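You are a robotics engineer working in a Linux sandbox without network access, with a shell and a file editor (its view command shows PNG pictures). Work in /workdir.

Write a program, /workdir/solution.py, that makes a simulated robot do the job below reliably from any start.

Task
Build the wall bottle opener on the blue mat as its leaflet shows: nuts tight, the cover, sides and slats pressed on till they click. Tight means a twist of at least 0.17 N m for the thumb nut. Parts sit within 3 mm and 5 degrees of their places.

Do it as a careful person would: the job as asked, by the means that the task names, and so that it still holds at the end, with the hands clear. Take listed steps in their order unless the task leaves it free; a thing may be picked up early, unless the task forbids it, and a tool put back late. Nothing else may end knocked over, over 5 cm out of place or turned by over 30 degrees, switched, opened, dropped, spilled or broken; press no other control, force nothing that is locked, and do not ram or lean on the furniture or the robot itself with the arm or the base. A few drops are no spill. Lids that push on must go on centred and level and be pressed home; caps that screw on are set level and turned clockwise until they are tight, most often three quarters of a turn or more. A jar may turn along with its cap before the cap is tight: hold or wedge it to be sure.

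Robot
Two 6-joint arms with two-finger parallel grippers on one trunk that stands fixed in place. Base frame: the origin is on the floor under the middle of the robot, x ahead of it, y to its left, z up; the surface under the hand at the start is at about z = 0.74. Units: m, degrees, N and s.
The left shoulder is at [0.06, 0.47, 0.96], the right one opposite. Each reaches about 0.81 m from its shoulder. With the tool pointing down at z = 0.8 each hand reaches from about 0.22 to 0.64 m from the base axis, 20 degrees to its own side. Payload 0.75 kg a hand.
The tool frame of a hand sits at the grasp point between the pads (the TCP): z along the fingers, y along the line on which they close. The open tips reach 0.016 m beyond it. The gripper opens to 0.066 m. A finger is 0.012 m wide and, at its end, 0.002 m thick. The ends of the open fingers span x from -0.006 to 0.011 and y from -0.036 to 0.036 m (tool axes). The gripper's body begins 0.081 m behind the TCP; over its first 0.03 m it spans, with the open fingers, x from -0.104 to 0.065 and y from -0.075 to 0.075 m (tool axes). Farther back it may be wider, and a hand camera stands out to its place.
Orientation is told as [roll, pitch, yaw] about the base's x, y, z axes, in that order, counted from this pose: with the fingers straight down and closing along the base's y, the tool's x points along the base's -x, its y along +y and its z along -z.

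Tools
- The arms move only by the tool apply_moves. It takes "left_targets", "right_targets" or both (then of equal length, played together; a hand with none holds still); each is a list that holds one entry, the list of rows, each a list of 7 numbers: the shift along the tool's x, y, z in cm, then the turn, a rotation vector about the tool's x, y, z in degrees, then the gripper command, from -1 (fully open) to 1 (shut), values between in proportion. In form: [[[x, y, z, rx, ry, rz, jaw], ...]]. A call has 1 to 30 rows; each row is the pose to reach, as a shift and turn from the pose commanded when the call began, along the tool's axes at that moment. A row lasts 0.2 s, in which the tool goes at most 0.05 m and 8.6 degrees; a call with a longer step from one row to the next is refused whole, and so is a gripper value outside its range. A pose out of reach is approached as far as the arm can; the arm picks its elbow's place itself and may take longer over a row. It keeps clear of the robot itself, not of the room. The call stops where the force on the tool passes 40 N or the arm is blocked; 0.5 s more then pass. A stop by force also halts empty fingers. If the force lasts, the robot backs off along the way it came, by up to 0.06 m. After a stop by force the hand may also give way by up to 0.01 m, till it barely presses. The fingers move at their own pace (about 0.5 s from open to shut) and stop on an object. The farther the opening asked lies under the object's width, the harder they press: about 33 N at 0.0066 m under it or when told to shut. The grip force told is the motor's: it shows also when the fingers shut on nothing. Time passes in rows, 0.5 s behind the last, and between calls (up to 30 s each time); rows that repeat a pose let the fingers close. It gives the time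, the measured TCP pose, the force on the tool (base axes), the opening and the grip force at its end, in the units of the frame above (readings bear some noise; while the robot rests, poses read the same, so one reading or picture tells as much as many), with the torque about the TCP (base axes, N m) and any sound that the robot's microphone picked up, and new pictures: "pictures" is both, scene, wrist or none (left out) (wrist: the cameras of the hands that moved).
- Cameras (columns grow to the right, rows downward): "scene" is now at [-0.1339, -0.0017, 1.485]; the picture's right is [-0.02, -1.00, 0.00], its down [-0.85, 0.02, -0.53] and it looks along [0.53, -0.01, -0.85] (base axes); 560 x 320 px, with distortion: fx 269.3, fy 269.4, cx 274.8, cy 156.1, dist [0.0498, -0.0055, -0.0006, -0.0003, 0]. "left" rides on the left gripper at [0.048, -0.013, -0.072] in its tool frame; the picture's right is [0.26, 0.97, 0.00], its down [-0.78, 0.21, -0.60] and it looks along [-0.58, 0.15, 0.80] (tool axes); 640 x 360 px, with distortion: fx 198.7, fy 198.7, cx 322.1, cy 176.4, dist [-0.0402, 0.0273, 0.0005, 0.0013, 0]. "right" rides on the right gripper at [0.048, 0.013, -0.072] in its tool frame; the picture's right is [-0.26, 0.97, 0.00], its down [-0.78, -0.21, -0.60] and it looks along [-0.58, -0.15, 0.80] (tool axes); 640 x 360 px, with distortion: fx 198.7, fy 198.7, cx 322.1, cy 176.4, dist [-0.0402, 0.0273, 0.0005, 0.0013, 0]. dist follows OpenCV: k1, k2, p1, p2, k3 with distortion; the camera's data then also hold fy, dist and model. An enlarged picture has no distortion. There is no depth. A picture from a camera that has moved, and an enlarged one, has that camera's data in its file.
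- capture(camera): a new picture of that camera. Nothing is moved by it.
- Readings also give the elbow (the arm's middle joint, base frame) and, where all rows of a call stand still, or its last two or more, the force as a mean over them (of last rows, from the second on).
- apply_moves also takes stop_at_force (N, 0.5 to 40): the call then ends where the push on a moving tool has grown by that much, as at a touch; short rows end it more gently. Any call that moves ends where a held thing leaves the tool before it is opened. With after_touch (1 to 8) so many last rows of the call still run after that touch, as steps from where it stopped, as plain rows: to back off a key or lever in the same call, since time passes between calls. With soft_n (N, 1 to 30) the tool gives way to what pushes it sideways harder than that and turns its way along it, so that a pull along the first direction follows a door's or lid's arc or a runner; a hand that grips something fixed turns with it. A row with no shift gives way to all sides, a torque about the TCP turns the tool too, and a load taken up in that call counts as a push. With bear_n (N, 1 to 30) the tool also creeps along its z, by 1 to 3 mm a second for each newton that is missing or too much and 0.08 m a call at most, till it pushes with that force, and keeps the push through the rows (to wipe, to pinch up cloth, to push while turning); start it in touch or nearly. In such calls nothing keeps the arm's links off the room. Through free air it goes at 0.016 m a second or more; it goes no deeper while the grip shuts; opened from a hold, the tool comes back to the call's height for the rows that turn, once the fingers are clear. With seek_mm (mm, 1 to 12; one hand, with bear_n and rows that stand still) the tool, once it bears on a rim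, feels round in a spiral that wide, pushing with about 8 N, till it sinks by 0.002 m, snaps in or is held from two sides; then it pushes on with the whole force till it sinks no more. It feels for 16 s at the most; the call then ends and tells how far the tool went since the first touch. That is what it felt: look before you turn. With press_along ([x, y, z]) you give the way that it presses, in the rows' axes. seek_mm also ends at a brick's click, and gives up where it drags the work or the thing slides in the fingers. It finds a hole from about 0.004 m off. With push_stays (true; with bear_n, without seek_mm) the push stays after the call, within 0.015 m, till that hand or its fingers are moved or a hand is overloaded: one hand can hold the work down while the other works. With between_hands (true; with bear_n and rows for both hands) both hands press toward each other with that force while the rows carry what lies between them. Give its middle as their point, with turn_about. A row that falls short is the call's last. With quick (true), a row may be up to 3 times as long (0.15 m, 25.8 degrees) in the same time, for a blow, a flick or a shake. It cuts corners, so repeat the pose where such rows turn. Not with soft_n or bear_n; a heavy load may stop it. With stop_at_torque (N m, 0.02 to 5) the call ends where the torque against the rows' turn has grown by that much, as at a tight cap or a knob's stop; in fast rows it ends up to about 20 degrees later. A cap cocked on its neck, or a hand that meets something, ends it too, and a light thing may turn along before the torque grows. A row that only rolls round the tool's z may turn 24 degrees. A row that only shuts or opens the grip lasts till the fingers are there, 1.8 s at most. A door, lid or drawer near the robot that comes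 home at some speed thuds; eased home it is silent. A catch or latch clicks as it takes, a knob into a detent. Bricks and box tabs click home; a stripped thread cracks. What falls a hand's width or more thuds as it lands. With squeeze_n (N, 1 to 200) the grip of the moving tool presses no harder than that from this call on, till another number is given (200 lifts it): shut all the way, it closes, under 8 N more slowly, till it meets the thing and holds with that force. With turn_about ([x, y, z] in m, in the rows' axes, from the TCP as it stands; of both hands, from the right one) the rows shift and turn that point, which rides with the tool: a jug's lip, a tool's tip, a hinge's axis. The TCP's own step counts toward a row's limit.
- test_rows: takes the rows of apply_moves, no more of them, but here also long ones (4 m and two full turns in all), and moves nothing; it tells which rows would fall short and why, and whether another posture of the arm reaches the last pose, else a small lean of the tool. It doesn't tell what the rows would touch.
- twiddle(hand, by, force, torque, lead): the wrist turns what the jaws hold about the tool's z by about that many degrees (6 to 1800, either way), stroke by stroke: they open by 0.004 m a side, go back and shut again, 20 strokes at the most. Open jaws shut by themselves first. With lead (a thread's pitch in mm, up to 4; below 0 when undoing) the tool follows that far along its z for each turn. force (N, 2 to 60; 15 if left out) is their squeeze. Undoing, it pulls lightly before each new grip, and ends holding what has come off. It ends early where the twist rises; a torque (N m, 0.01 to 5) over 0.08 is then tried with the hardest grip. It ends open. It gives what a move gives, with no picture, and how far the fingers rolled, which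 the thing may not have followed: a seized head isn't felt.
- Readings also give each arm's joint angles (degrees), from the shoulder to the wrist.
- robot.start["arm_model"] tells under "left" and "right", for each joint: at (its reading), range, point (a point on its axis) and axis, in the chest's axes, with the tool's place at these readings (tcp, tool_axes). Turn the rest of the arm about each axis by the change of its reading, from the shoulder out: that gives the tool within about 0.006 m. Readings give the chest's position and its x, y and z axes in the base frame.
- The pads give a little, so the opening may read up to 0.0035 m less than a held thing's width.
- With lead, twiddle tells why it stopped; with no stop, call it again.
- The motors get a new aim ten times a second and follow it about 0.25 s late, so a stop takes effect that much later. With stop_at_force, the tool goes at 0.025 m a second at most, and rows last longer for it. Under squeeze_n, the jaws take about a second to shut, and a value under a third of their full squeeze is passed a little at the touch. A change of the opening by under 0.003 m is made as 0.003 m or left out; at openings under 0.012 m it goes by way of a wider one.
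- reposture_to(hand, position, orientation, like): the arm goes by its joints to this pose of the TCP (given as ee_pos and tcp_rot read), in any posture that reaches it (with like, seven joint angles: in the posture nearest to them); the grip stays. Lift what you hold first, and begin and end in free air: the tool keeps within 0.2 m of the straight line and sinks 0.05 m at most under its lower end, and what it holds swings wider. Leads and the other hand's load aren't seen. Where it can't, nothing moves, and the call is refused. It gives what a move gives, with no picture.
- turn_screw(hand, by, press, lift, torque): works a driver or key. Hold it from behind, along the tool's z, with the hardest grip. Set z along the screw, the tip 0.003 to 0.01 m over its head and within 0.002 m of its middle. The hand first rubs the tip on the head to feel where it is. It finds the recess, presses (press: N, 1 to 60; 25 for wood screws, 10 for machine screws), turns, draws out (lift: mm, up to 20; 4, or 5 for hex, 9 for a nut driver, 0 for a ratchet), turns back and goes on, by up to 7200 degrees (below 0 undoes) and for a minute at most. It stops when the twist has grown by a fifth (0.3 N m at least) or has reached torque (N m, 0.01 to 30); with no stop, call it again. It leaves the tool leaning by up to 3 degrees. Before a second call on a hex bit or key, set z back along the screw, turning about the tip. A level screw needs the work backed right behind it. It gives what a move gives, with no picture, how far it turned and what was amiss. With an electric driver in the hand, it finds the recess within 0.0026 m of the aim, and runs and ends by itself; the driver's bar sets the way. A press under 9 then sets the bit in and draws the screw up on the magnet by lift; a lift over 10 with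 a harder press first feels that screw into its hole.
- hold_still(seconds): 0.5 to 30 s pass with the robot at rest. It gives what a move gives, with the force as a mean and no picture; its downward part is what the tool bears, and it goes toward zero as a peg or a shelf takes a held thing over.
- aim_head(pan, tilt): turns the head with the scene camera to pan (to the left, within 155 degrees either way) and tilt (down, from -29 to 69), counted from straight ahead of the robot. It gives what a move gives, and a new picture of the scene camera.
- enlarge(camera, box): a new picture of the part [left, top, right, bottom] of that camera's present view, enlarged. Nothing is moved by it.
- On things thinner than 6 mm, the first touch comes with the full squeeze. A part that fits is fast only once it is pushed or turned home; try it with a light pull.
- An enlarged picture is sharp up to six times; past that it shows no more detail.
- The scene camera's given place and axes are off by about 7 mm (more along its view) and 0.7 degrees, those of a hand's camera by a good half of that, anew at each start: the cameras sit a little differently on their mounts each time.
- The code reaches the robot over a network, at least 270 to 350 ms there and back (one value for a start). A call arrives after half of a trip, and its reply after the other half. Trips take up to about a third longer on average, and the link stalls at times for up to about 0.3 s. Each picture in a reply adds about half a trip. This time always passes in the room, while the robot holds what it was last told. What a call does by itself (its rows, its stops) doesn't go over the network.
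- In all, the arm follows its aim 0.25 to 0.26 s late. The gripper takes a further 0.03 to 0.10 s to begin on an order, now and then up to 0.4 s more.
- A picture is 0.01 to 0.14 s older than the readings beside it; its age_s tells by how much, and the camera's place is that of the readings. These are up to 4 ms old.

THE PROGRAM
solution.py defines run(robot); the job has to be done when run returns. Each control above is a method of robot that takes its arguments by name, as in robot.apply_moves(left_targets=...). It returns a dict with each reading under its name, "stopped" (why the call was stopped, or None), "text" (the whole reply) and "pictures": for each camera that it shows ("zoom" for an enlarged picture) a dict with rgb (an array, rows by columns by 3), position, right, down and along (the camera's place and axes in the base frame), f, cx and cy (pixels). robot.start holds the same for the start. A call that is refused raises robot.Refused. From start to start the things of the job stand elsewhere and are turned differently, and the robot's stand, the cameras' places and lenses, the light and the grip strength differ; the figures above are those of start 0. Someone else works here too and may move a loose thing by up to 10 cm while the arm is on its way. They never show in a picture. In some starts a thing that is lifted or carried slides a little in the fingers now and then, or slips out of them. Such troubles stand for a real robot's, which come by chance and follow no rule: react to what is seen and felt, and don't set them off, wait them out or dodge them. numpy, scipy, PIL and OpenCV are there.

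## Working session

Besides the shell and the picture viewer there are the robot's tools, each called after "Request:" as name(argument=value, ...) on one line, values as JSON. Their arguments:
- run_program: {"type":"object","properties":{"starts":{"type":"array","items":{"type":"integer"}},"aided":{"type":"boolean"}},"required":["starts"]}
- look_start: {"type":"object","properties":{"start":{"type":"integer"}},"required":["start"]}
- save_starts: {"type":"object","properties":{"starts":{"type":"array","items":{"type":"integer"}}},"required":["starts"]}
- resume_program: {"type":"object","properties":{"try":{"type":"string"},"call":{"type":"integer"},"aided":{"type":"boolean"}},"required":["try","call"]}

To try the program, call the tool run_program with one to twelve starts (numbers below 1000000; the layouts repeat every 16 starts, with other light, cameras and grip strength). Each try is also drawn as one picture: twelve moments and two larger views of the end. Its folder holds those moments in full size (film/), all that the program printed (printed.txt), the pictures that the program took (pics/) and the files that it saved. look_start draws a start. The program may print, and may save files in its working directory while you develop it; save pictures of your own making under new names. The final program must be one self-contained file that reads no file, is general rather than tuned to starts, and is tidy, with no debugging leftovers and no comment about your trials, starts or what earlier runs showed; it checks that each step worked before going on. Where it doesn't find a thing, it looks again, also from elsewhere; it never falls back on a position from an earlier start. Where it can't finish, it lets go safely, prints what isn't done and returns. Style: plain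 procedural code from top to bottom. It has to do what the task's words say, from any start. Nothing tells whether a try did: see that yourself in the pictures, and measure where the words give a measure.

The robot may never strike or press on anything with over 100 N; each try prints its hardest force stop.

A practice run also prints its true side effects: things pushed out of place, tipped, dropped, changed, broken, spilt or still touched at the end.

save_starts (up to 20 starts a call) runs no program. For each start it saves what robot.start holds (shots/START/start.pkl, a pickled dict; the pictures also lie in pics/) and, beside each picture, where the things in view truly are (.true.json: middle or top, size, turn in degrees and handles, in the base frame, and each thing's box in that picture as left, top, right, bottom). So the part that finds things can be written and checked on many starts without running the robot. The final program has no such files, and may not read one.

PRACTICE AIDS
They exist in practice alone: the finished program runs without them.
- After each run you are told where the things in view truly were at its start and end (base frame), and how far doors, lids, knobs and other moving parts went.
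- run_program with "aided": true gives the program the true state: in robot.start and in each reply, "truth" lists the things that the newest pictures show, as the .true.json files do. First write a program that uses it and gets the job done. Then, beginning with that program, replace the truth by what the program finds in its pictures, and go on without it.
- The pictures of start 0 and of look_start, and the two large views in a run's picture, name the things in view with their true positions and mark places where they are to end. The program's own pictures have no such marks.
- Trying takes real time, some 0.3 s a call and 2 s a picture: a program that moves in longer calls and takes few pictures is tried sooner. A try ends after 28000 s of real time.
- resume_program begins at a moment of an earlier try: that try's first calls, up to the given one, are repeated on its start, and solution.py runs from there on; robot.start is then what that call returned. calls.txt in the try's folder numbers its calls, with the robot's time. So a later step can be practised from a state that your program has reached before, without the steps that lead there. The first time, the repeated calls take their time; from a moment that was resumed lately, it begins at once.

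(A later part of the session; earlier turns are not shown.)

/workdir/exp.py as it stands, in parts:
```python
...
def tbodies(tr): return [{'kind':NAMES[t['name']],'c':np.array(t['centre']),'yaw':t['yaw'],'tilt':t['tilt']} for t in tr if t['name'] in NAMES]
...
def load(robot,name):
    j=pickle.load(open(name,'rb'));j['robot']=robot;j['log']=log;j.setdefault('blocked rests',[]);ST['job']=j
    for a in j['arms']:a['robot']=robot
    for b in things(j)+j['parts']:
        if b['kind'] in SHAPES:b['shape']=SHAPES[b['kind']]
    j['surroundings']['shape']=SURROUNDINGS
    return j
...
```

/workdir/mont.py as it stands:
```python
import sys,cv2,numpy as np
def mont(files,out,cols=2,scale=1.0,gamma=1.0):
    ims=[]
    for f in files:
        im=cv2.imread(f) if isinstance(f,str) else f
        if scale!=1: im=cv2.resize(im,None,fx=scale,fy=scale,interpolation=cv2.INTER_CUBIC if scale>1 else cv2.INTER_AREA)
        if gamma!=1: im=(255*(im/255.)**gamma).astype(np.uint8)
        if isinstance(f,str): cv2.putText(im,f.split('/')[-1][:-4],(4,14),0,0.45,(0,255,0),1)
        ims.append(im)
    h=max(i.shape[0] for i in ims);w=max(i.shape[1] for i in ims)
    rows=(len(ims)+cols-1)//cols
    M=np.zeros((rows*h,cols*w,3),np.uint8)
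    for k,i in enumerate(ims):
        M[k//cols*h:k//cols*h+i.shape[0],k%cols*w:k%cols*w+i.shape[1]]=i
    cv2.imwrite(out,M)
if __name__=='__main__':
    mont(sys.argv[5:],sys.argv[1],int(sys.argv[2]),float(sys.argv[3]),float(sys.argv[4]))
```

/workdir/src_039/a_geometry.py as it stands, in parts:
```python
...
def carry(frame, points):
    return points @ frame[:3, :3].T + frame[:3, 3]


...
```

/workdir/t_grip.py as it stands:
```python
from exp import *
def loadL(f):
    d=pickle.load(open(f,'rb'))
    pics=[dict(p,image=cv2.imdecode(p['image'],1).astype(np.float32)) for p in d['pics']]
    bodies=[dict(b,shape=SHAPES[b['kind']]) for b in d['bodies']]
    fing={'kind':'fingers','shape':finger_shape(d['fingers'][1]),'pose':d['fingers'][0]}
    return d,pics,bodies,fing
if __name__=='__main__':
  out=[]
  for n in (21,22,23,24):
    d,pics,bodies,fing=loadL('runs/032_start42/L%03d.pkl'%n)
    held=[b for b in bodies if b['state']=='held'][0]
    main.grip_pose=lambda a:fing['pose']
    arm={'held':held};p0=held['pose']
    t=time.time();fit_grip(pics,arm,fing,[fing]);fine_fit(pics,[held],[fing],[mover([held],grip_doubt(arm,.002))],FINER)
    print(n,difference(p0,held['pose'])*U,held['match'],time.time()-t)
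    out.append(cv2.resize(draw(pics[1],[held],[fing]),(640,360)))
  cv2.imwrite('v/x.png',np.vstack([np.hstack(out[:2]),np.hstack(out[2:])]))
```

Request:
run_program(starts=[78,94,68,92,72,71,79,87,65,66,67,69], aided=true)

```text
start 78: the program ran to its end; ended at 1320 s after 686 calls; force stops 0; side effects: none; picture: runs/040_start78/film.png
truly, at the start (base frame, m): back board middle [0.535, 0.04, 0.766], turned -90.0 degrees; pale plinth middle [0.32, 0.185, 0.757], turned -90.0 degrees; cast opener middle [0.395, 0.173, 0.762], turned -103.0 degrees; crate bottom middle [0.413, 0.04, 0.771], turned -90.0 degrees; magnet slug middle [0.355, -0.197, 0.75], turned -122.0 degrees; thumb nut middle [0.503, 0.261, 0.75], turned 108.0 degrees; crate side middle [0.313, 0.04, 0.777], turned -90.0 degrees; crate slat middle [0.363, -0.052, 0.757], turned -86.0 degrees; thumb nut middle [0.68, 0.319, 0.75], turned -52.0 degrees; crate side middle [0.363, 0.04, 0.777], turned -90.0 degrees; crate slat middle [0.359, -0.105, 0.757], turned -90.0 degrees; magnet cover middle [0.599, -0.174, 0.753], turned -32.0 degrees; end panel middle [0.505, 0.305, 0.874], turned 0.0 degrees; end panel middle [0.505, 0.368, 0.874], turned 0.0 degrees; long divider middle [0.335, 0.408, 0.786], turned -90.0 degrees; short divider middle [0.505, 0.433, 0.781], turned 0.0 degrees
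truly, at the end (base frame, m): back board middle [0.536, 0.041, 0.766], turned -89.0 degrees; pale plinth middle [0.534, 0.132, 0.767], turned 91.0 degrees; cast opener middle [0.534, 0.132, 0.782], turned -89.0 degrees; crate bottom middle [0.539, -0.106, 0.778], turned -179.0 degrees; thumb nut middle [0.535, 0.086, 0.787], turned -50.0 degrees; crate side middle [0.494, -0.067, 0.783], turned -89.0 degrees; crate slat middle [0.537, -0.038, 0.809], turned -89.0 degrees; thumb nut middle [0.534, 0.176, 0.787], turned -102.0 degrees; crate side middle [0.58, -0.066, 0.783], turned -89.0 degrees; crate slat middle [0.538, -0.096, 0.809], turned 91.0 degrees; magnet cover middle [0.536, 0.025, 0.775], turned -40.0 degrees; long divider middle [0.335, 0.408, 0.786], turned -90.0 degrees; end panel middle [0.505, 0.368, 0.874], turned 0.0 degrees; end panel middle [0.505, 0.305, 0.874], turned 0.0 degrees; short divider middle [0.505, 0.433, 0.781], turned 0.0 degrees; short divider middle [0.505, 0.493, 0.781], turned 0.0 degrees
0 plinth True 96s; 1 opener True 68s; 2 nut True 665s; 3 nut True 554s; 4 slug True 94s; 5 cover True 65s; 6 bottom True 72s; 7 side True 195s; 8 side True 86s; 9 slat True 80s; 10 slat True 72s; cpu 83 rss 698

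start 94: the program ran to its end; ended at 1110 s after 447 calls; force stops 0; side effects: none; picture: runs/040_start94/film.png
truly, at the start (base frame, m): back board middle [0.535, 0.04, 0.766], turned -90.0 degrees; pale plinth middle [0.32, 0.185, 0.757], turned -90.0 degrees; cast opener middle [0.395, 0.173, 0.762], turned -103.0 degrees; crate bottom middle [0.413, 0.04, 0.771], turned -90.0 degrees; magnet slug middle [0.355, -0.197, 0.75], turned -122.0 degrees; thumb nut middle [0.503, 0.261, 0.75], turned 108.0 degrees; crate side middle [0.313, 0.04, 0.777], turned -90.0 degrees; crate slat middle [0.363, -0.052, 0.757], turned -86.0 degrees; thumb nut middle [0.68, 0.319, 0.75], turned -52.0 degrees; crate side middle [0.363, 0.04, 0.777], turned -90.0 degrees; crate slat middle [0.359, -0.105, 0.757], turned -90.0 degrees; magnet cover middle [0.599, -0.174, 0.753], turned -32.0 degrees; end panel middle [0.505, 0.305, 0.874], turned 0.0 degrees; end panel middle [0.505, 0.368, 0.874], turned 0.0 degrees; long divider middle [0.335, 0.408, 0.786], turned -90.0 degrees; short divider middle [0.505, 0.433, 0.781], turned 0.0 degrees
truly, at the end (base frame, m): back board middle [0.535, 0.04, 0.766], turned -89.0 degrees; pale plinth middle [0.534, 0.131, 0.767], turned 91.0 degrees; cast opener middle [0.534, 0.13, 0.782], turned -89.0 degrees; crate bottom middle [0.413, 0.04, 0.771], turned -90.0 degrees; magnet slug middle [0.355, -0.197, 0.75], turned -122.0 degrees; thumb nut middle [0.533, 0.175, 0.787], turned 29.0 degrees; crate side middle [0.313, 0.04, 0.777], turned -90.0 degrees; crate slat middle [0.363, -0.052, 0.757], turned -86.0 degrees; thumb nut middle [0.482, 0.272, 0.752], turned 60.0 degrees; crate side middle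 [0.363, 0.04, 0.777], turned -90.0 degrees; crate slat middle [0.359, -0.105, 0.757], turned -90.0 degrees; magnet cover middle [0.599, -0.174, 0.753], turned -32.0 degrees; long divider middle [0.335, 0.408, 0.786], turned -90.0 degrees; end panel middle [0.505, 0.368, 0.874], turned 0.0 degrees; end panel middle [0.505, 0.305, 0.874], turned 0.0 degrees; short divider middle [0.505, 0.433, 0.781], turned 0.0 degrees
0 plinth True 100s; 1 opener True 62s; 2 nut True 1085s; 3 nut False 418s; cpu 291 rss 696

start 68: the program ran to its end; ended at 1476 s after 777 calls; force stops 0; side effects: none; picture: runs/040_start68/film.png
truly, at the start (base frame, m): back board middle [0.571, -0.033, 0.766], turned -93.0 degrees; pale plinth middle [0.37, 0.135, 0.757], turned -90.0 degrees; cast opener middle [0.453, 0.135, 0.762], turned -90.0 degrees; crate bottom middle [0.463, -0.01, 0.771], turned -90.0 degrees; magnet slug middle [0.423, -0.243, 0.75], turned -46.0 degrees; thumb nut middle [0.52, 0.181, 0.75], turned 158.0 degrees; crate side middle [0.363, -0.01, 0.777], turned -90.0 degrees; crate slat middle [0.413, -0.102, 0.757], turned -84.0 degrees; thumb nut middle [0.661, 0.188, 0.75], turned -49.0 degrees; crate side middle [0.413, -0.01, 0.777], turned -90.0 degrees; crate slat middle [0.412, -0.185, 0.757], turned -90.0 degrees; magnet cover middle [0.561, -0.251, 0.753], turned -58.0 degrees; end panel middle [0.555, 0.254, 0.874], turned 0.0 degrees; long divider middle [0.385, 0.357, 0.786], turned -90.0 degrees; end panel middle [0.555, 0.318, 0.874], turned 0.0 degrees; short divider middle [0.555, 0.383, 0.781], turned 0.0 degrees
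truly, at the end (base frame, m): back board middle [0.576, -0.011, 0.766], turned -87.0 degrees; pale plinth middle [0.572, 0.079, 0.767], turned 93.0 degrees; cast opener middle [0.571, 0.079, 0.782], turned -87.0 degrees; crate bottom middle [0.583, -0.157, 0.778], turned -177.0 degrees; thumb nut middle [0.574, 0.034, 0.787], turned -28.0 degrees; crate side middle [0.538, -0.121, 0.783], turned -88.0 degrees; crate slat middle [0.58, -0.089, 0.809], turned -87.0 degrees; thumb nut middle [0.569, 0.124, 0.787], turned -164.0 degrees; crate side middle [0.624, -0.116, 0.783], turned -87.0 degrees; crate slat middle [0.583, -0.147, 0.809], turned 93.0 degrees; magnet cover middle [0.577, -0.027, 0.775], turned 9.0 degrees; long divider middle [0.385, 0.357, 0.786], turned -90.0 degrees; handle bar middle [0.345, 0.648, 0.761], turned -90.0 degrees; end panel middle [0.555, 0.318, 0.874], turned 0.0 degrees; top rail middle [0.4, 0.648, 0.757], turned -90.0 degrees; end panel middle [0.555, 0.254, 0.874], turned 0.0 degrees
0 plinth True 193s; 1 opener True 57s; 2 nut True 722s; 3 nut True 620s; 4 slug True 66s; 5 cover True 72s; 6 bottom True 84s; 7 side True 166s; 8 side True 91s; 9 slat True 82s; 10 slat True 81s; cpu 112 rss 604

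start 92: the program ran to its end; ended at 1635 s after 915 calls; force stops 0; side effects: none; picture: runs/040_start92/film.png
truly, at the start (base frame, m): back board middle [0.561, -0.073, 0.766], turned -91.0 degrees; pale plinth middle [0.32, 0.085, 0.757], turned -90.0 degrees; cast opener middle [0.426, 0.084, 0.762], turned -20.0 degrees; crate bottom middle [0.413, -0.06, 0.771], turned -90.0 degrees; magnet slug middle [0.463, -0.114, 0.752], turned 91.0 degrees; thumb nut middle [0.656, 0.173, 0.75], turned 96.0 degrees; crate side middle [0.313, -0.06, 0.777], turned -90.0 degrees; crate slat middle [0.363, -0.165, 0.757], turned -90.0 degrees; thumb nut middle [0.56, 0.142, 0.75], turned 36.0 degrees; crate side middle [0.363, -0.06, 0.777], turned -90.0 degrees; crate slat middle [0.363, -0.235, 0.757], turned -90.0 degrees; magnet cover middle [0.492, -0.304, 0.753], turned -120.0 degrees; end panel middle [0.505, 0.204, 0.874], turned 0.0 degrees; end panel middle [0.505, 0.268, 0.874], turned 0.0 degrees; long divider middle [0.335, 0.307, 0.786], turned -90.0 degrees; short divider middle [0.505, 0.333, 0.781], turned 0.0 degrees
truly, at the end (base frame, m): back board middle [0.521, -0.061, 0.766], turned -85.0 degrees; pale plinth middle [0.514, 0.029, 0.767], turned -86.0 degrees; cast opener middle [0.514, 0.028, 0.782], turned -85.0 degrees; crate bottom middle [0.534, -0.208, 0.778], turned -175.0 degrees; magnet slug middle [0.522, -0.078, 0.772], turned 115.0 degrees; thumb nut middle [0.51, 0.073, 0.787], turned 32.0 degrees; crate side middle [0.487, -0.172, 0.783], turned -86.0 degrees; crate slat middle [0.532, -0.198, 0.809], turned 95.0 degrees; thumb nut middle [0.517, -0.016, 0.787], turned -76.0 degrees; crate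 side middle [0.573, -0.165, 0.783], turned -86.0 degrees; crate slat middle [0.527, -0.14, 0.809], turned 95.0 degrees; magnet cover middle [0.522, -0.077, 0.775], turned -151.0 degrees; long divider middle [0.335, 0.307, 0.786], turned -90.0 degrees; handle bar middle [0.295, 0.598, 0.761], turned -90.0 degrees; top rail middle [0.35, 0.598, 0.757], turned -90.0 degrees; end panel middle [0.505, 0.268, 0.874], turned 0.0 degrees
0 plinth True 166s; 1 opener True 169s; 2 nut True 1018s; 3 nut True 498s; 4 slug True 81s; 5 cover True 69s; 6 bottom True 81s; 7 side True 146s; 8 side True 78s; 9 slat True 64s; 10 slat True 71s; cpu 154 rss 563

start 72: the program ran to its end; ended at 1344 s after 703 calls; force stops 0; side effects: none; picture: runs/040_start72/film.png
truly, at the start (base frame, m): back board middle [0.535, 0.14, 0.766], turned -90.0 degrees; pale plinth middle [0.32, 0.285, 0.757], turned -90.0 degrees; cast opener middle [0.388, 0.266, 0.762], turned -85.0 degrees; crate bottom middle [0.413, 0.14, 0.771], turned -90.0 degrees; magnet slug middle [0.51, -0.077, 0.75], turned -80.0 degrees; thumb nut middle [0.265, 0.128, 0.75], turned -154.0 degrees; crate side middle [0.313, 0.14, 0.777], turned -90.0 degrees; crate slat middle [0.363, 0.023, 0.757], turned -85.0 degrees; thumb nut middle [0.575, 0.356, 0.75], turned 55.0 degrees; crate side middle [0.363, 0.14, 0.777], turned -90.0 degrees; crate slat middle [0.359, -0.044, 0.757], turned -88.0 degrees; magnet cover middle [0.574, -0.09, 0.753], turned 66.0 degrees; end panel middle [0.505, 0.405, 0.874], turned 0.0 degrees; end panel middle [0.505, 0.468, 0.874], turned 0.0 degrees; long divider middle [0.335, 0.508, 0.786], turned -90.0 degrees; short divider middle [0.505, 0.533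, 0.781], turned 0.0 degrees
truly, at the end (base frame, m): back board middle [0.532, 0.141, 0.766], turned -90.0 degrees; pale plinth middle [0.532, 0.231, 0.767], turned 90.0 degrees; cast opener middle [0.532, 0.231, 0.782], turned -89.0 degrees; crate bottom middle [0.532, -0.006, 0.778], turned 0.0 degrees; thumb nut middle [0.532, 0.186, 0.787], turned -71.0 degrees; crate side middle [0.49, 0.032, 0.783], turned 90.0 degrees; crate slat middle [0.533, 0.004, 0.809], turned -90.0 degrees; thumb nut middle [0.532, 0.276, 0.787], turned -22.0 degrees; crate side middle [0.576, 0.033, 0.783], turned -89.0 degrees; crate slat middle [0.532, 0.062, 0.809], turned -90.0 degrees; magnet cover middle [0.532, 0.125, 0.775], turned -141.0 degrees; long divider middle [0.335, 0.508, 0.786], turned -90.0 degrees; end panel middle [0.505, 0.405, 0.874], turned 0.0 degrees; end panel middle [0.505, 0.468, 0.874], turned 0.0 degrees; short divider middle [0.505, 0.533, 0.781], turned 0.0 degrees; short divider middle [0.505, 0.593, 0.781], turned 0.0 degrees
0 plinth True 91s; 1 opener True 68s; 2 nut True 595s; 3 nut True 526s; 4 slug True 116s; 5 cover True 133s; 6 bottom True 59s; 7 side True 170s; 8 side True 93s; 9 slat True 88s; 10 slat True 71s; cpu 72 rss 188

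start 71: the program ran to its end; ended at 1611 s after 841 calls; force stops 0; side effects: none; picture: runs/040_start71/film.png
truly, at the start (base frame, m): back board middle [0.585, 0.09, 0.766], turned -90.0 degrees; pale plinth middle [0.37, 0.235, 0.757], turned -90.0 degrees; cast opener middle [0.453, 0.235, 0.762], turned -90.0 degrees; crate bottom middle [0.463, 0.09, 0.771], turned -90.0 degrees; magnet slug middle [0.544, -0.113, 0.75], turned -148.0 degrees; thumb nut middle [0.423, 0.324, 0.75], turned 100.0 degrees; crate side middle [0.363, 0.09, 0.777], turned -90.0 degrees; crate slat middle [0.412, -0.003, 0.757], turned -89.0 degrees; thumb nut middle [0.514, 0.292, 0.75], turned 165.0 degrees; crate side middle [0.413, 0.09, 0.777], turned -90.0 degrees; crate slat middle [0.411, -0.09, 0.757], turned -91.0 degrees; magnet cover middle [0.617, -0.149, 0.753], turned -79.0 degrees; end panel middle [0.555, 0.354, 0.874], turned 0.0 degrees; end panel middle [0.555, 0.418, 0.874], turned 0.0 degrees; long divider middle [0.385, 0.457, 0.786], turned -90.0 degrees; short divider middle [0.555, 0.483, 0.781], turned 0.0 degrees
truly, at the end (base frame, m): back board middle [0.586, 0.091, 0.766], turned -92.0 degrees; pale plinth middle [0.589, 0.181, 0.767], turned 88.0 degrees; cast opener middle [0.589, 0.181, 0.782], turned -92.0 degrees; thumb nut middle [0.59, 0.226, 0.787], turned -47.0 degrees; crate side middle [0.625, -0.019, 0.783], turned -92.0 degrees; crate slat middle [0.583, 0.012, 0.809], turned -92.0 degrees; thumb nut middle [0.587, 0.136, 0.787], turned -14.0 degrees; crate side middle [0.539, -0.016, 0.783], turned -92.0 degrees; crate slat middle [0.581, -0.046, 0.809], turned -91.0 degrees; magnet cover middle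 [0.585, 0.075, 0.775], turned 34.0 degrees; long divider middle [0.385, 0.457, 0.786], turned -90.0 degrees; end panel middle [0.555, 0.418, 0.874], turned 0.0 degrees; end panel middle [0.555, 0.354, 0.874], turned 0.0 degrees; short divider middle [0.555, 0.483, 0.781], turned 0.0 degrees; short divider middle [0.555, 0.543, 0.781], turned 0.0 degrees
0 plinth True 95s; 1 opener True 65s; 2 nut True 615s; 3 nut True 676s; 4 slug True 143s; 5 cover True 133s; 6 bottom True 78s; 7 side True 309s; 8 side True 103s; 9 slat True 67s; 10 slat True 67s; cpu 123 rss 191

start 79: the program ran to its end; ended at 1333 s after 763 calls; force stops 0; side effects: none; picture: runs/040_start79/film.png
truly, at the start (base frame, m): back board middle [0.535, -0.01, 0.766], turned -90.0 degrees; pale plinth middle [0.314, 0.136, 0.757], turned -90.0 degrees; cast opener middle [0.393, 0.135, 0.762], turned -91.0 degrees; crate bottom middle [0.413, -0.01, 0.771], turned -90.0 degrees; magnet slug middle [0.45, -0.063, 0.751], turned 165.0 degrees; thumb nut middle [0.514, 0.201, 0.75], turned 90.0 degrees; crate side middle [0.313, -0.01, 0.777], turned -90.0 degrees; crate slat middle [0.36, -0.104, 0.757], turned -80.0 degrees; thumb nut middle [0.573, 0.201, 0.75], turned 88.0 degrees; crate side middle [0.363, -0.01, 0.777], turned -90.0 degrees; crate slat middle [0.363, -0.185, 0.757], turned -90.0 degrees; magnet cover middle [0.484, -0.228, 0.753], turned 35.0 degrees; end panel middle [0.505, 0.255, 0.874], turned 0.0 degrees; end panel middle [0.505, 0.318, 0.874], turned 0.0 degrees; long divider middle [0.335, 0.358, 0.786], turned -90.0 degrees; short divider middle [0.505, 0.383, 0.781], turned 0.0 degrees
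truly, at the end (base frame, m): back board middle [0.532, -0.012, 0.766], turned -90.0 degrees; pale plinth middle [0.532, 0.078, 0.767], turned -90.0 degrees; cast opener middle [0.532, 0.078, 0.782], turned -90.0 degrees; crate bottom middle [0.533, -0.159, 0.778], turned -180.0 degrees; thumb nut middle [0.532, 0.033, 0.787], turned -49.0 degrees; crate side middle [0.489, -0.12, 0.783], turned -90.0 degrees; crate slat middle [0.532, -0.091, 0.809], turned -90.0 degrees; thumb nut middle [0.532, 0.123, 0.787], turned 18.0 degrees; crate side middle [0.575, -0.12, 0.783], turned -90.0 degrees; crate slat middle [0.532, -0.149, 0.809], turned 90.0 degrees; magnet cover middle [0.532, -0.028, 0.775], turned -10.0 degrees; long divider middle [0.335, 0.358, 0.786], turned -90.0 degrees; end panel middle [0.505, 0.318, 0.874], turned 0.0 degrees; end panel middle [0.505, 0.255, 0.874], turned 0.0 degrees; handle bar middle [0.295, 0.648, 0.761], turned -90.0 degrees; short divider middle [0.505, 0.443, 0.781], turned 0.0 degrees
0 plinth True 81s; 1 opener True 73s; 2 nut True 563s; 3 nut True 625s; 4 slug True 121s; 5 cover True 70s; 6 bottom True 80s; 7 side True 336s; 8 side True 86s; 9 slat True 96s; 10 slat True 66s; cpu 98 rss 201

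start 87: the program ran to its end; ended at 1489 s after 806 calls; force stops 0; side effects: none; picture: runs/040_start87/film.png
truly, at the start (base frame, m): back board middle [0.585, 0.09, 0.766], turned -90.0 degrees; pale plinth middle [0.37, 0.235, 0.757], turned -90.0 degrees; cast opener middle [0.453, 0.235, 0.762], turned -90.0 degrees; crate bottom middle [0.463, 0.09, 0.771], turned -90.0 degrees; magnet slug middle [0.544, -0.113, 0.75], turned -148.0 degrees; thumb nut middle [0.423, 0.325, 0.75], turned 100.0 degrees; crate side middle [0.363, 0.09, 0.777], turned -90.0 degrees; crate slat middle [0.412, -0.003, 0.757], turned -89.0 degrees; thumb nut middle [0.514, 0.292, 0.75], turned 165.0 degrees; crate side middle [0.413, 0.09, 0.777], turned -90.0 degrees; crate slat middle [0.411, -0.089, 0.757], turned -91.0 degrees; magnet cover middle [0.617, -0.148, 0.753], turned -79.0 degrees; end panel middle [0.555, 0.355, 0.874], turned 0.0 degrees; long divider middle [0.385, 0.458, 0.786], turned -90.0 degrees; end panel middle [0.555, 0.418, 0.874], turned 0.0 degrees; short divider middle [0.555, 0.483, 0.781], turned 0.0 degrees
truly, at the end (base frame, m): back board middle [0.583, 0.09, 0.766], turned -90.0 degrees; pale plinth middle [0.583, 0.181, 0.767], turned 89.0 degrees; cast opener middle [0.583, 0.18, 0.782], turned -90.0 degrees; thumb nut middle [0.583, 0.135, 0.787], turned -90.0 degrees; crate side middle [0.626, -0.018, 0.783], turned -91.0 degrees; crate slat middle [0.583, 0.011, 0.809], turned -90.0 degrees; thumb nut middle [0.583, 0.225, 0.787], turned 130.0 degrees; crate side middle [0.54, -0.018, 0.783], turned -91.0 degrees; crate slat middle [0.583, -0.047, 0.809], turned -90.0 degrees; magnet cover middle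 [0.583, 0.074, 0.775], turned 84.0 degrees; long divider middle [0.385, 0.458, 0.786], turned -90.0 degrees; end panel middle [0.555, 0.418, 0.874], turned 0.0 degrees; end panel middle [0.555, 0.355, 0.874], turned 0.0 degrees; short divider middle [0.555, 0.483, 0.781], turned 0.0 degrees; short divider middle [0.555, 0.543, 0.781], turned 0.0 degrees
0 plinth True 93s; 1 opener True 80s; 2 nut True 549s; 3 nut True 609s; 4 slug True 113s; 5 cover True 124s; 6 bottom True 97s; 7 side True 327s; 8 side True 114s; 9 slat True 79s; 10 slat True 69s; cpu 85 rss 188

start 65: the program ran to its end; ended at 1224 s after 685 calls; force stops 0; side effects: none; picture: runs/040_start65/film.png
truly, at the start (base frame, m): back board middle [0.535, 0.14, 0.766], turned -90.0 degrees; pale plinth middle [0.32, 0.285, 0.757], turned -90.0 degrees; cast opener middle [0.391, 0.263, 0.762], turned -87.0 degrees; crate bottom middle [0.413, 0.14, 0.771], turned -90.0 degrees; magnet slug middle [0.406, -0.085, 0.75], turned -113.0 degrees; thumb nut middle [0.49, 0.344, 0.75], turned 98.0 degrees; crate side middle [0.313, 0.14, 0.777], turned -90.0 degrees; crate slat middle [0.358, 0.019, 0.757], turned -90.0 degrees; thumb nut middle [0.56, 0.352, 0.75], turned 90.0 degrees; crate side middle [0.363, 0.14, 0.777], turned -90.0 degrees; crate slat middle [0.363, -0.035, 0.757], turned -90.0 degrees; magnet cover middle [0.538, -0.087, 0.753], turned -105.0 degrees; end panel middle [0.505, 0.405, 0.874], turned 0.0 degrees; end panel middle [0.505, 0.468, 0.874], turned 0.0 degrees; short divider middle [0.505, 0.533, 0.781], turned 0.0 degrees; long divider middle [0.335, 0.508, 0.786], turned -90.0 degrees
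truly, at the end (base frame, m): back board middle [0.535, 0.142, 0.766], turned -91.0 degrees; pale plinth middle [0.536, 0.232, 0.767], turned 89.0 degrees; cast opener middle [0.536, 0.232, 0.782], turned -91.0 degrees; crate bottom middle [0.533, -0.005, 0.778], turned 179.0 degrees; thumb nut middle [0.535, 0.187, 0.787], turned -44.0 degrees; crate side middle [0.49, 0.034, 0.783], turned -90.0 degrees; crate slat middle [0.533, 0.005, 0.809], turned -91.0 degrees; thumb nut middle [0.536, 0.277, 0.787], turned 6.0 degrees; crate side middle [0.576, 0.033, 0.783], turned -91.0 degrees; crate slat middle [0.534, 0.063, 0.809], turned -91.0 degrees; magnet cover middle [0.534, 0.126, 0.775], turned 16.0 degrees; long divider middle [0.335, 0.508, 0.786], turned -90.0 degrees; end panel middle [0.505, 0.405, 0.874], turned 0.0 degrees; end panel middle [0.505, 0.468, 0.874], turned 0.0 degrees; short divider middle [0.505, 0.533, 0.781], turned 0.0 degrees; short divider middle [0.505, 0.593, 0.781], turned 0.0 degrees
0 plinth True 85s; 1 opener True 62s; 2 nut True 530s; 3 nut True 466s; 4 slug True 96s; 5 cover True 133s; 6 bottom True 84s; 7 side True 198s; 8 side True 83s; 9 slat True 60s; 10 slat True 59s; cpu 76 rss 201

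start 66: the program ran to its end; ended at 1877 s after 1080 calls; force stops 0; side effects: none; picture: runs/040_start66/film.png
truly, at the start (base frame, m): back board middle [0.585, 0.04, 0.766], turned -90.0 degrees; pale plinth middle [0.37, 0.185, 0.757], turned -90.0 degrees; cast opener middle [0.467, 0.163, 0.762], turned -55.0 degrees; crate bottom middle [0.463, 0.04, 0.771], turned -90.0 degrees; magnet slug middle [0.613, -0.174, 0.75], turned 7.0 degrees; thumb nut middle [0.501, 0.043, 0.75], turned 69.0 degrees; crate side middle [0.363, 0.04, 0.777], turned -90.0 degrees; crate slat middle [0.412, -0.079, 0.757], turned -97.0 degrees; thumb nut middle [0.508, 0.255, 0.75], turned -148.0 degrees; crate side middle [0.413, 0.04, 0.777], turned -90.0 degrees; crate slat middle [0.412, -0.135, 0.757], turned -90.0 degrees; magnet cover middle [0.673, -0.207, 0.753], turned -135.0 degrees; end panel middle [0.555, 0.304, 0.874], turned 0.0 degrees; long divider middle [0.385, 0.407, 0.786], turned -90.0 degrees; end panel middle [0.555, 0.368, 0.874], turned 0.0 degrees
truly, at the end (base frame, m): back board middle [0.586, 0.042, 0.766], turned -90.0 degrees; pale plinth middle [0.586, 0.132, 0.767], turned 91.0 degrees; cast opener middle [0.586, 0.132, 0.782], turned -89.0 degrees; crate bottom middle [0.587, -0.105, 0.778], turned -180.0 degrees; thumb nut middle [0.586, 0.087, 0.787], turned -15.0 degrees; crate side middle [0.63, -0.066, 0.783], turned -90.0 degrees; crate slat middle [0.587, -0.095, 0.809], turned -90.0 degrees; thumb nut middle [0.586, 0.177, 0.787], turned 160.0 degrees; crate side middle [0.544, -0.066, 0.783], turned -90.0 degrees; crate slat middle [0.586, -0.037, 0.809], turned -90.0 degrees; magnet cover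 middle [0.586, 0.026, 0.775], turned -96.0 degrees; long divider middle [0.385, 0.407, 0.786], turned -90.0 degrees; end panel middle [0.555, 0.368, 0.874], turned 0.0 degrees; end panel middle [0.555, 0.304, 0.874], turned 0.0 degrees; short divider middle [0.555, 0.433, 0.781], turned 0.0 degrees; handle bar middle [0.345, 0.698, 0.761], turned -90.0 degrees
0 plinth True 146s; 1 opener True 370s; 2 nut True 586s; 3 nut True 669s; 4 slug True 443s; 5 cover True 82s; 6 bottom True 92s; 7 side True 303s; 8 side True 99s; 9 slat True 80s; 10 slat True 77s; cpu 140 rss 190

start 67: the program ran to its end; ended at 1424 s after 774 calls; force stops 0; side effects: none; picture: runs/040_start67/film.png
truly, at the start (base frame, m): back board middle [0.535, 0.04, 0.766], turned -90.0 degrees; pale plinth middle [0.32, 0.185, 0.757], turned -90.0 degrees; cast opener middle [0.394, 0.166, 0.762], turned -85.0 degrees; crate bottom middle [0.413, 0.04, 0.771], turned -90.0 degrees; magnet slug middle [0.34, -0.203, 0.75], turned -97.0 degrees; thumb nut middle [0.479, 0.262, 0.75], turned -179.0 degrees; crate side middle [0.313, 0.04, 0.777], turned -90.0 degrees; crate slat middle [0.363, -0.057, 0.757], turned -93.0 degrees; thumb nut middle [0.59, 0.262, 0.75], turned -146.0 degrees; crate side middle [0.363, 0.04, 0.777], turned -90.0 degrees; crate slat middle [0.362, -0.138, 0.757], turned -90.0 degrees; magnet cover middle [0.482, -0.2, 0.753], turned 166.0 degrees; end panel middle [0.505, 0.304, 0.874], turned 0.0 degrees; end panel middle [0.505, 0.368, 0.874], turned 0.0 degrees; long divider middle [0.335, 0.407, 0.786], turned -90.0 degrees; short divider middle [0.505, 0.433, 0.781], turned 0.0 degrees
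truly, at the end (base frame, m): back board middle [0.534, 0.043, 0.766], turned -91.0 degrees; pale plinth middle [0.536, 0.133, 0.767], turned 89.0 degrees; cast opener middle [0.536, 0.133, 0.782], turned -91.0 degrees; crate bottom middle [0.531, -0.104, 0.778], turned 179.0 degrees; thumb nut middle [0.535, 0.088, 0.787], turned -2.0 degrees; crate side middle [0.489, -0.064, 0.783], turned -92.0 degrees; crate slat middle [0.531, -0.094, 0.809], turned -92.0 degrees; thumb nut middle [0.537, 0.178, 0.787], turned 140.0 degrees; crate side middle [0.575, -0.066, 0.783], turned -91.0 degrees; crate slat middle [0.533, -0.036, 0.809], turned -91.0 degrees; magnet cover middle [0.534, 0.027, 0.775], turned 117.0 degrees; long divider middle [0.335, 0.407, 0.786], turned -90.0 degrees; end panel middle [0.505, 0.368, 0.874], turned 0.0 degrees; end panel middle [0.505, 0.304, 0.874], turned 0.0 degrees; short divider middle [0.505, 0.433, 0.781], turned 0.0 degrees; short divider middle [0.505, 0.493, 0.781], turned 0.0 degrees
0 plinth True 91s; 1 opener True 61s; 2 nut True 550s; 3 nut True 564s; 4 slug True 78s; 5 cover True 156s; 6 bottom True 97s; 7 side True 324s; 8 side True 93s; 9 slat True 116s; 10 slat True 74s; cpu 79 rss 208

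start 69: the program ran to its end; ended at 1319 s after 753 calls; force stops 0; side effects: none; picture: runs/040_start69/film.png
truly, at the start (base frame, m): back board middle [0.585, 0.14, 0.766], turned -90.0 degrees; pale plinth middle [0.37, 0.285, 0.757], turned -90.0 degrees; cast opener middle [0.44, 0.283, 0.762], turned -92.0 degrees; crate bottom middle [0.463, 0.14, 0.771], turned -90.0 degrees; magnet slug middle [0.324, 0.1, 0.75], turned 155.0 degrees; thumb nut middle [0.54, 0.353, 0.75], turned 86.0 degrees; crate side middle [0.363, 0.14, 0.777], turned -90.0 degrees; crate slat middle [0.413, 0.029, 0.757], turned -86.0 degrees; thumb nut middle [0.656, 0.35, 0.75], turned 89.0 degrees; crate side middle [0.413, 0.14, 0.777], turned -90.0 degrees; crate slat middle [0.412, -0.035, 0.757], turned -90.0 degrees; magnet cover middle [0.516, -0.097, 0.753], turned -53.0 degrees; end panel middle [0.555, 0.404, 0.874], turned 0.0 degrees; end panel middle [0.555, 0.468, 0.874], turned 0.0 degrees; long divider middle [0.385, 0.507, 0.786], turned -90.0 degrees
truly, at the end (base frame, m): back board middle [0.588, 0.14, 0.766], turned -89.0 degrees; pale plinth middle [0.588, 0.231, 0.767], turned 91.0 degrees; cast opener middle [0.588, 0.23, 0.782], turned -89.0 degrees; thumb nut middle [0.588, 0.185, 0.787], turned -59.0 degrees; crate side middle [0.546, 0.032, 0.783], turned -89.0 degrees; crate slat middle [0.59, 0.003, 0.809], turned -89.0 degrees; thumb nut middle [0.587, 0.275, 0.787], turned 34.0 degrees; crate side middle [0.632, 0.032, 0.783], turned -89.0 degrees; crate slat middle [0.589, 0.061, 0.809], turned -89.0 degrees; magnet cover middle [0.588, 0.124, 0.775], turned 64.0 degrees; long divider middle [0.385, 0.507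, 0.786], turned -90.0 degrees; end panel middle [0.555, 0.404, 0.874], turned 0.0 degrees; end panel middle [0.555, 0.468, 0.874], turned 0.0 degrees; short divider middle [0.555, 0.533, 0.781], turned 0.0 degrees; short divider middle [0.555, 0.593, 0.781], turned 0.0 degrees
0 plinth True 97s; 1 opener True 67s; 2 nut True 575s; 3 nut True 494s; 4 slug True 56s; 5 cover True 136s; 6 bottom True 162s; 7 side True 317s; 8 side True 87s; 9 slat True 87s; 10 slat True 76s; cpu 90 rss 187
```

```bash
cd /workdir; for f in runs/040*/log.txt; do echo "$f BAD $(grep -c BAD $f) snaps $(grep -c snap $f) $(grep 'FAILED' $f | tr -s ' ' | tr '\n' ';' | cut -c1-200)"; done; grep -v '  bear\|stroke\|pull\|over place' runs/040_start94/log.txt | cut -c1-160 | awk '/PLAN nut/{c++} c>=1' | head -130
```

```text
runs/040_start65/log.txt BAD 1 snaps 5 #394 FAILED slug;
runs/040_start66/log.txt BAD 0 snaps 5 #45 FAILED plinth;#223 FAILED nut;#752 FAILED slug;
runs/040_start67/log.txt BAD 1 snaps 5 
runs/040_start68/log.txt BAD 0 snaps 5 #67 FAILED plinth;
runs/040_start69/log.txt BAD 0 snaps 5 
runs/040_start71/log.txt BAD 0 snaps 5 #104 FAILED nut;#263 FAILED nut;
runs/040_start72/log.txt BAD 0 snaps 5 
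runs/040_start78/log.txt BAD 1 snaps 5 #417 FAILED slug;
runs/040_start79/log.txt BAD 0 snaps 5 
runs/040_start87/log.txt BAD 0 snaps 5 
runs/040_start92/log.txt BAD 0 snaps 5 #160 FAILED nut;#665 FAILED slug;
runs/040_start94/log.txt BAD 5 snaps 0 #119 FAILED nut;#137 FAILED nut;#168 FAILED nut;#376 FAILED nut;#387 FAILED nut;#414 FAILED nut;#429 FAILED nut;#444 FAILED nut;
#92 PLAN nut ('rest', 'left', 0.0, -9, array([-0., -1., 13.]))
#92 take_hold
 #96 L17 ok x1 m0.73 brd 0.00/0 cam 0.2/0.0 nut 0.74/198 true [-277.  147.    8.] err [-0.8  1.8 -0.2] tilt 0/0
#100 put_down
 #105 L18 ok x5 m0.69 brd 0.78/155 cam 1.5/0.3 nut 0.68/219 true [-141. -127.   54.] err [-0.1  1.2 -1.1] tilt 1/1 at [ 2.5  2.6 41.2  1.1 -0.6  0.3]
 #111 L19 ok x1 m0.72 brd 0.80/150 cam 0.3/0.1 nut 0.70/200 true [-143. -127.   12.] err [ 0.1  0.4 -0.2] tilt 0/0
#111 PLAN nut ('fit', 'left', 0.3, 15, array([-0.,  0., 12.]))
#111 take_hold
 #114 L20 ok x5 m0.67 brd 0.77/174 cam 1.5/0.2 nut 0.61/233 true [-143. -127.   12.] err [-0.2 -0.5  0.4] tilt 0/0
#119 !! None stopped in row 17 (left hand): the held thing left the tool; the commanded pose is now the measured one []
#119 FAILED nut
#119 free_hand
#122 free_hand FALSE
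#122 survey
 #130 L21 ok x1 m0.77 brd 0.75/221 cam 0.3/0.1 
#130 PLAN nut ('fit', 'left', 2.0, 40, array([ 0., -0., 12.]))
#130 take_hold
 #133 L22 ok x1 m0.71 brd 0.00/0 cam 0.5/0.0 nut 0.74/257 true [-219.  -30.    8.] err [-0.8  0.7  0.1] tilt 0/0
#137 !! None stopped in row 7 (left hand): the held thing left the tool; the commanded pose is now the measured one []
#137 FAILED nut
#137 free_hand
#140 free_hand FALSE
#140 survey
 #149 L23 ok x1 m0.77 brd 0.75/218 cam 0.2/0.1 
 #151 L24 ok x1 m0.77 brd 0.75/194 cam 0.3/0.1 
 #153 L25 ok x5 m0.70 brd 0.69/207 cam 0.9/0.2 
 #155 L26 ok x1 m0.72 brd 0.73/252 cam 0.8/0.2 
#155 PLAN nut ('fit', 'left', 2.6, 45, array([ 0.,  0., 12.]))
#155 take_hold
 #159 L27 ok x4 m0.69 brd 0.56/76 cam 3.0/0.8 nut 0.77/223 true [-215.  -27.    8.] err [-1.1  0.  -2.2] tilt 1/0
#166 L28 BAD x5 m0.54 brd 0.40/169 cam 4.2/0.7 nut 0.79/236 true [-134.    0.   82.] err [-1.3  1.1 -3.4] tilt 0/1 at [ 0.9  0.7 33.1 -0.3 -0.4  0. ]
#168 L29 BAD x5 m0.53 brd 0.34/183 cam 4.9/0.4 nut 0.77/238 true [-134.    0.   82.] err [-1.2  1.1 -3.5] tilt 0/1 at [ 0.9  0.7 33.  -0.3 -0.4  0. ]
#168 FAILED nut
#168 free_hand
 #168 put_down
  #173 L30 ok x5 m0.67 brd 0.67/371 cam 2.7/0.7 nut 0.75/241 true [ -77. -132.   50.] err [-1.8 -0.1  0.4] tilt 1/1
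  #179 L31 ok x5 m0.65 brd 0.74/166 cam 0.1/0.1 nut 0.68/261 true [ -76. -128.   12.] err [-0.5  0.6  0.5] tilt 0/0
#179 survey
 #188 L32 ok x1 m0.76 brd 0.80/193 cam 1.8/0.6 
 #190 L33 ok x1 m0.73 brd 0.75/209 cam 1.3/0.1 
#190 PLAN nut ('fit', 'left', 0.3, 20, array([ 0., -0., 12.]))
#190 take_hold
 #193 L34 ok x5 m0.67 brd 0.76/155 cam 0.7/0.1 nut 0.71/241 true [ -76. -128.   12.] err [-0.1  0.4  0.3] tilt 0/0
#202 L35 ok x5 m0.65 brd 0.65/385 cam 1.3/0.2 nut 0.78/259 true [-137.    1.   76.] err [0.5 1.  0.8] tilt 1/1 at [-0.4  2.6 31.3  0.6  0.4  0.3]
#203 lower_onto
 #206 L36 ok x5 m0.68 brd 0.69/374 cam 0.2/0.1 nut 0.78/259 true [-136.   -1.   66.] err [0.5 0.7 1.2] tilt 0/0 at [-0.5 -0.  21.7 -0.1 -0.   0.3]
 #242 L37 ok x5 m0.69 brd 0.68/307 cam 0.4/0.1 nut 0.80/259 true [-135.    0.   52.] err [0.9 0.6 0.9] tilt 6/6 at [ 0.3 -0.3  7.5 -3.4  5.  -0.4]
#242 catch_thread
#249 push_down
#254 L38 ok x5 m0.64 brd 0.66/334 cam 0.7/0.5 nut 0.76/247 true [-135.    0.   51.] err [ 0.6 -0.3  1.1] tilt 1/0
#254 screw_tight
 #258 L39 ok x5 m0.61 brd 0.64/130 cam 1.0/0.3 nut 0.73/225 true [-135.    0.   51.] err [ 0.4 -0.2 -0.2] tilt 0/0
 #278 L40 ok x1 m0.78 brd 0.56/109 cam 0.4/0.3 nut 0.78/257 true [-135.    0.   50.] err [-0.5 -0.8 -0.4] tilt 0/0
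 #298 L41 ok x1 m0.80 brd 0.78/113 cam 0.6/0.1 nut 0.78/253 true [-135.    1.   49.] err [-0.1 -0.4 -0.5] tilt 0/0
 #318 L42 ok x1 m0.74 brd 0.75/114 cam 0.5/0.1 nut 0.77/254 true [-135.    1.   48.] err [ 0.  -1.3 -0.5] tilt 0/0
 #340 L43 ok x4 m0.71 brd 0.75/114 cam 0.3/0.2 nut 0.78/250 true [-135.    0.   46.] err [ 0.  -0.2  0.1] tilt 0/0
 #355 !! None stopped in row 5 (left hand): the torque grew by the amount asked; the commanded pose is now the measured one []
 #360 L44 ok x1 m0.76 brd 0.76/116 cam 0.2/0.0 nut 0.75/249 true [-135.   -1.   45.] err [0.  0.7 0.1] tilt 0/0
 #363 !! None stopped in row 3 (left hand): the torque grew by the amount asked; the commanded pose is now the measured one []
 #368 L45 ok x1 m0.76 brd 0.72/110 cam 0.2/0.1 nut 0.77/251 true [-134.   -1.   45.] err [-0.9  0.8 -0.1] tilt 0/0
 #371 L46 ok x1 m0.71 brd 0.76/132 cam 0.3/0.1 nut 0.71/227 true [-134.   -1.   45.] err [-0.9  0.7  0.1] tilt 1/0
#371 PLAN nut ('rest', 'left', 3.2, 55, array([-0.,  0., 12.]))
#371 take_hold
 #376 L47 BAD x5 m0.77 brd 0.84/216 cam 34.4/3.5 nut 0.57/4 true [-134.   -1.   45.] err [ -2.2  20.9 -33.2] tilt 97/0
#376 take_hold FALSE
#376 FAILED nut
#376 survey
#383 PLAN nut ('rest', 'left', 7.8, -30, array([-17.,   0.,  12.]))
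#383 take_hold
 #387 L48 BAD x5 m0.47 brd 0.88/82 cam 20.9/2.5 nut 0.40/159 true [-232.  -34.   10.] err [-5.   6.4 -2.7] tilt 0/90
#387 take_hold FALSE
#387 FAILED nut
#387 survey
#394 PLAN nut ('rest', 'left', 4.8, 35, array([ 0., -0., 12.]))
#394 take_hold
 #398 L49 ok x5 m0.69 brd 0.88/74 cam 32.2/3.3 nut 0.64/235 true [-232.  -34.   10.] err [-0.   2.8 -1.6] tilt 82/90
#398 take_hold FALSE
#398 PLAN nut ('slide', 'left', 1.9, 15, array([-100.,    0.,   28.]))
#398 slide_board
 #398 take_hold
  #400 L50 ok x5 m0.72 brd 0.74/231 cam 4.7/1.6 board 0.74/231 true [ 0.  0. 24.] err [-0.  -0.   0.5] tilt 0/0
 #414 L51 ok x1 m0.74 brd 0.76/216 cam 0.5/0.1 board 0.76/216 true [-0.  0. 24.] err [-0.   0.   0.5] tilt 0/0
#414 PLAN nut None
#414 FAILED nut
#414 survey
 #423 L52 ok x1 m0.77 brd 0.83/183 cam 6.9/0.6 
 #425 L53 ok x1 m0.76 brd 0.78/256 cam 0.4/0.4 
#425 PLAN nut ('rest', 'left', 5.3, -40, array([-17.,  -3.,  12.]))
#425 take_hold
 #429 L54 BAD x5 m0.64 brd 0.52/90 cam 1.6/0.5 nut 0.34/72 true [-135.    0.   45.] err [ -2.5  41.2 -13.3] tilt 90/0
#429 take_hold FALSE
#429 FAILED nut
#429 survey
 #438 L55 ok x1 m0.78 brd 0.81/187 cam 1.5/0.3 
 #440 L56 ok x1 m0.77 brd 0.79/261 cam 1.2/0.1 
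#440 PLAN nut ('rest', 'left', 13.6, 60, array([-0.,  0., 12.]))
#440 take_hold
 #444 L57 ok x5 m0.68 brd 0.73/266 cam 0.7/0.4 nut 0.59/137 true [-135.    0.   45.] err [ -6.4  55.2 -34.7] tilt 77/0
#444 take_hold FALSE
#444 PLAN nut None
#444 FAILED nut
```

```bash
cd /workdir && export PYTHONPATH=.:$PYTHONPATH OMP_NUM_THREADS=1 && python3 - <<'E'
from t_grip import *
for n in range(17,58):
    d=pickle.load(open('runs/040_start94/L%03d.pkl'%n,'rb'))
    if n in(17,19,20,21,22,23,27,31,32,46,47,48,49,52,54,57):
        print(n,'TRUE',[(np.round(t['c']*1e3).astype(int).tolist(),round(t['tilt'])) for t in tbodies(d['truth']) if t['kind']=='nut'],'EST',[(np.round(carry(b['pose'],SHAPES['nut']['middle'])*1e3).astype(int).tolist(),round(np.degrees(np.arccos(np.clip(b['pose'][2,2],-1,1))))) for b in d['bodies'] if b['kind']=='nut'])
E
cd runs/040_start94; python3 ../../mont.py ../../v/x.png 2 0.6 1 L021.jpg L022.jpg L047.jpg L048.jpg L049.jpg L052.jpg L054.jpg L057.jpg
```

```text
17 TRUE [([503, 261, 750], 0), ([680, 319, 750], 0)] EST [([509, 262, 750], 0), ([686, 321, 751], 0), ([686, 321, 751], 0)]
19 TRUE [([503, 261, 750], 0), ([406, 185, 754], 0)] EST [([510, 262, 751], 0), ([412, 185, 755], 0), ([412, 185, 755], 0)]
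20 TRUE [([503, 261, 750], 0), ([406, 185, 754], 0)] EST [([510, 262, 751], 0), ([411, 184, 755], 0), ([411, 184, 755], 0)]
21 TRUE [([503, 261, 750], 0), ([518, 180, 787], 0)] EST [([510, 262, 751], 0)]
22 TRUE [([503, 261, 750], 0), ([518, 180, 787], 0)] EST [([509, 262, 751], 0), ([377, -15, 756], 90), ([509, 262, 751], 0)]
23 TRUE [([506, 257, 750], 0), ([517, 177, 787], 0)] EST [([512, 257, 751], 0)]
27 TRUE [([506, 257, 750], 0), ([517, 177, 787], 0)] EST [([512, 259, 749], 1), ([316, -26, 756], 90), ([512, 259, 749], 1)]
31 TRUE [([405, 118, 754], 0), ([517, 177, 787], 0)] EST [([413, 119, 755], 0), ([314, -25, 756], 90), ([413, 119, 755], 0)]
32 TRUE [([405, 118, 754], 0), ([517, 177, 787], 0)] EST [([412, 118, 755], 0)]
46 TRUE [([520, 176, 787], 0), ([482, 272, 752], 90)] EST [([526, 177, 788], 1), ([612, 179, 754], 90), ([526, 177, 788], 1)]
47 TRUE [([520, 176, 787], 0), ([482, 272, 752], 90)] EST [([560, 189, 788], 0), ([580, 191, 755], 97), ([580, 191, 755], 97)]
48 TRUE [([520, 176, 787], 0), ([482, 272, 752], 90)] EST [([529, 176, 788], 0), ([493, 274, 752], 12), ([493, 274, 752], 12)]
49 TRUE [([520, 176, 787], 0), ([482, 272, 752], 90)] EST [([526, 177, 788], 0), ([489, 272, 751], 82), ([489, 272, 751], 82)]
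52 TRUE [([533, 175, 787], 0), ([482, 272, 752], 90)] EST [([539, 176, 788], 0)]
54 TRUE [([533, 175, 787], 0), ([482, 272, 752], 90)] EST [([540, 176, 788], 0), ([564, 184, 773], 92), ([564, 184, 773], 92)]
57 TRUE [([533, 175, 787], 0), ([482, 272, 752], 90)] EST [([539, 176, 788], 0), ([595, 183, 753], 77), ([595, 183, 753], 77)]
```

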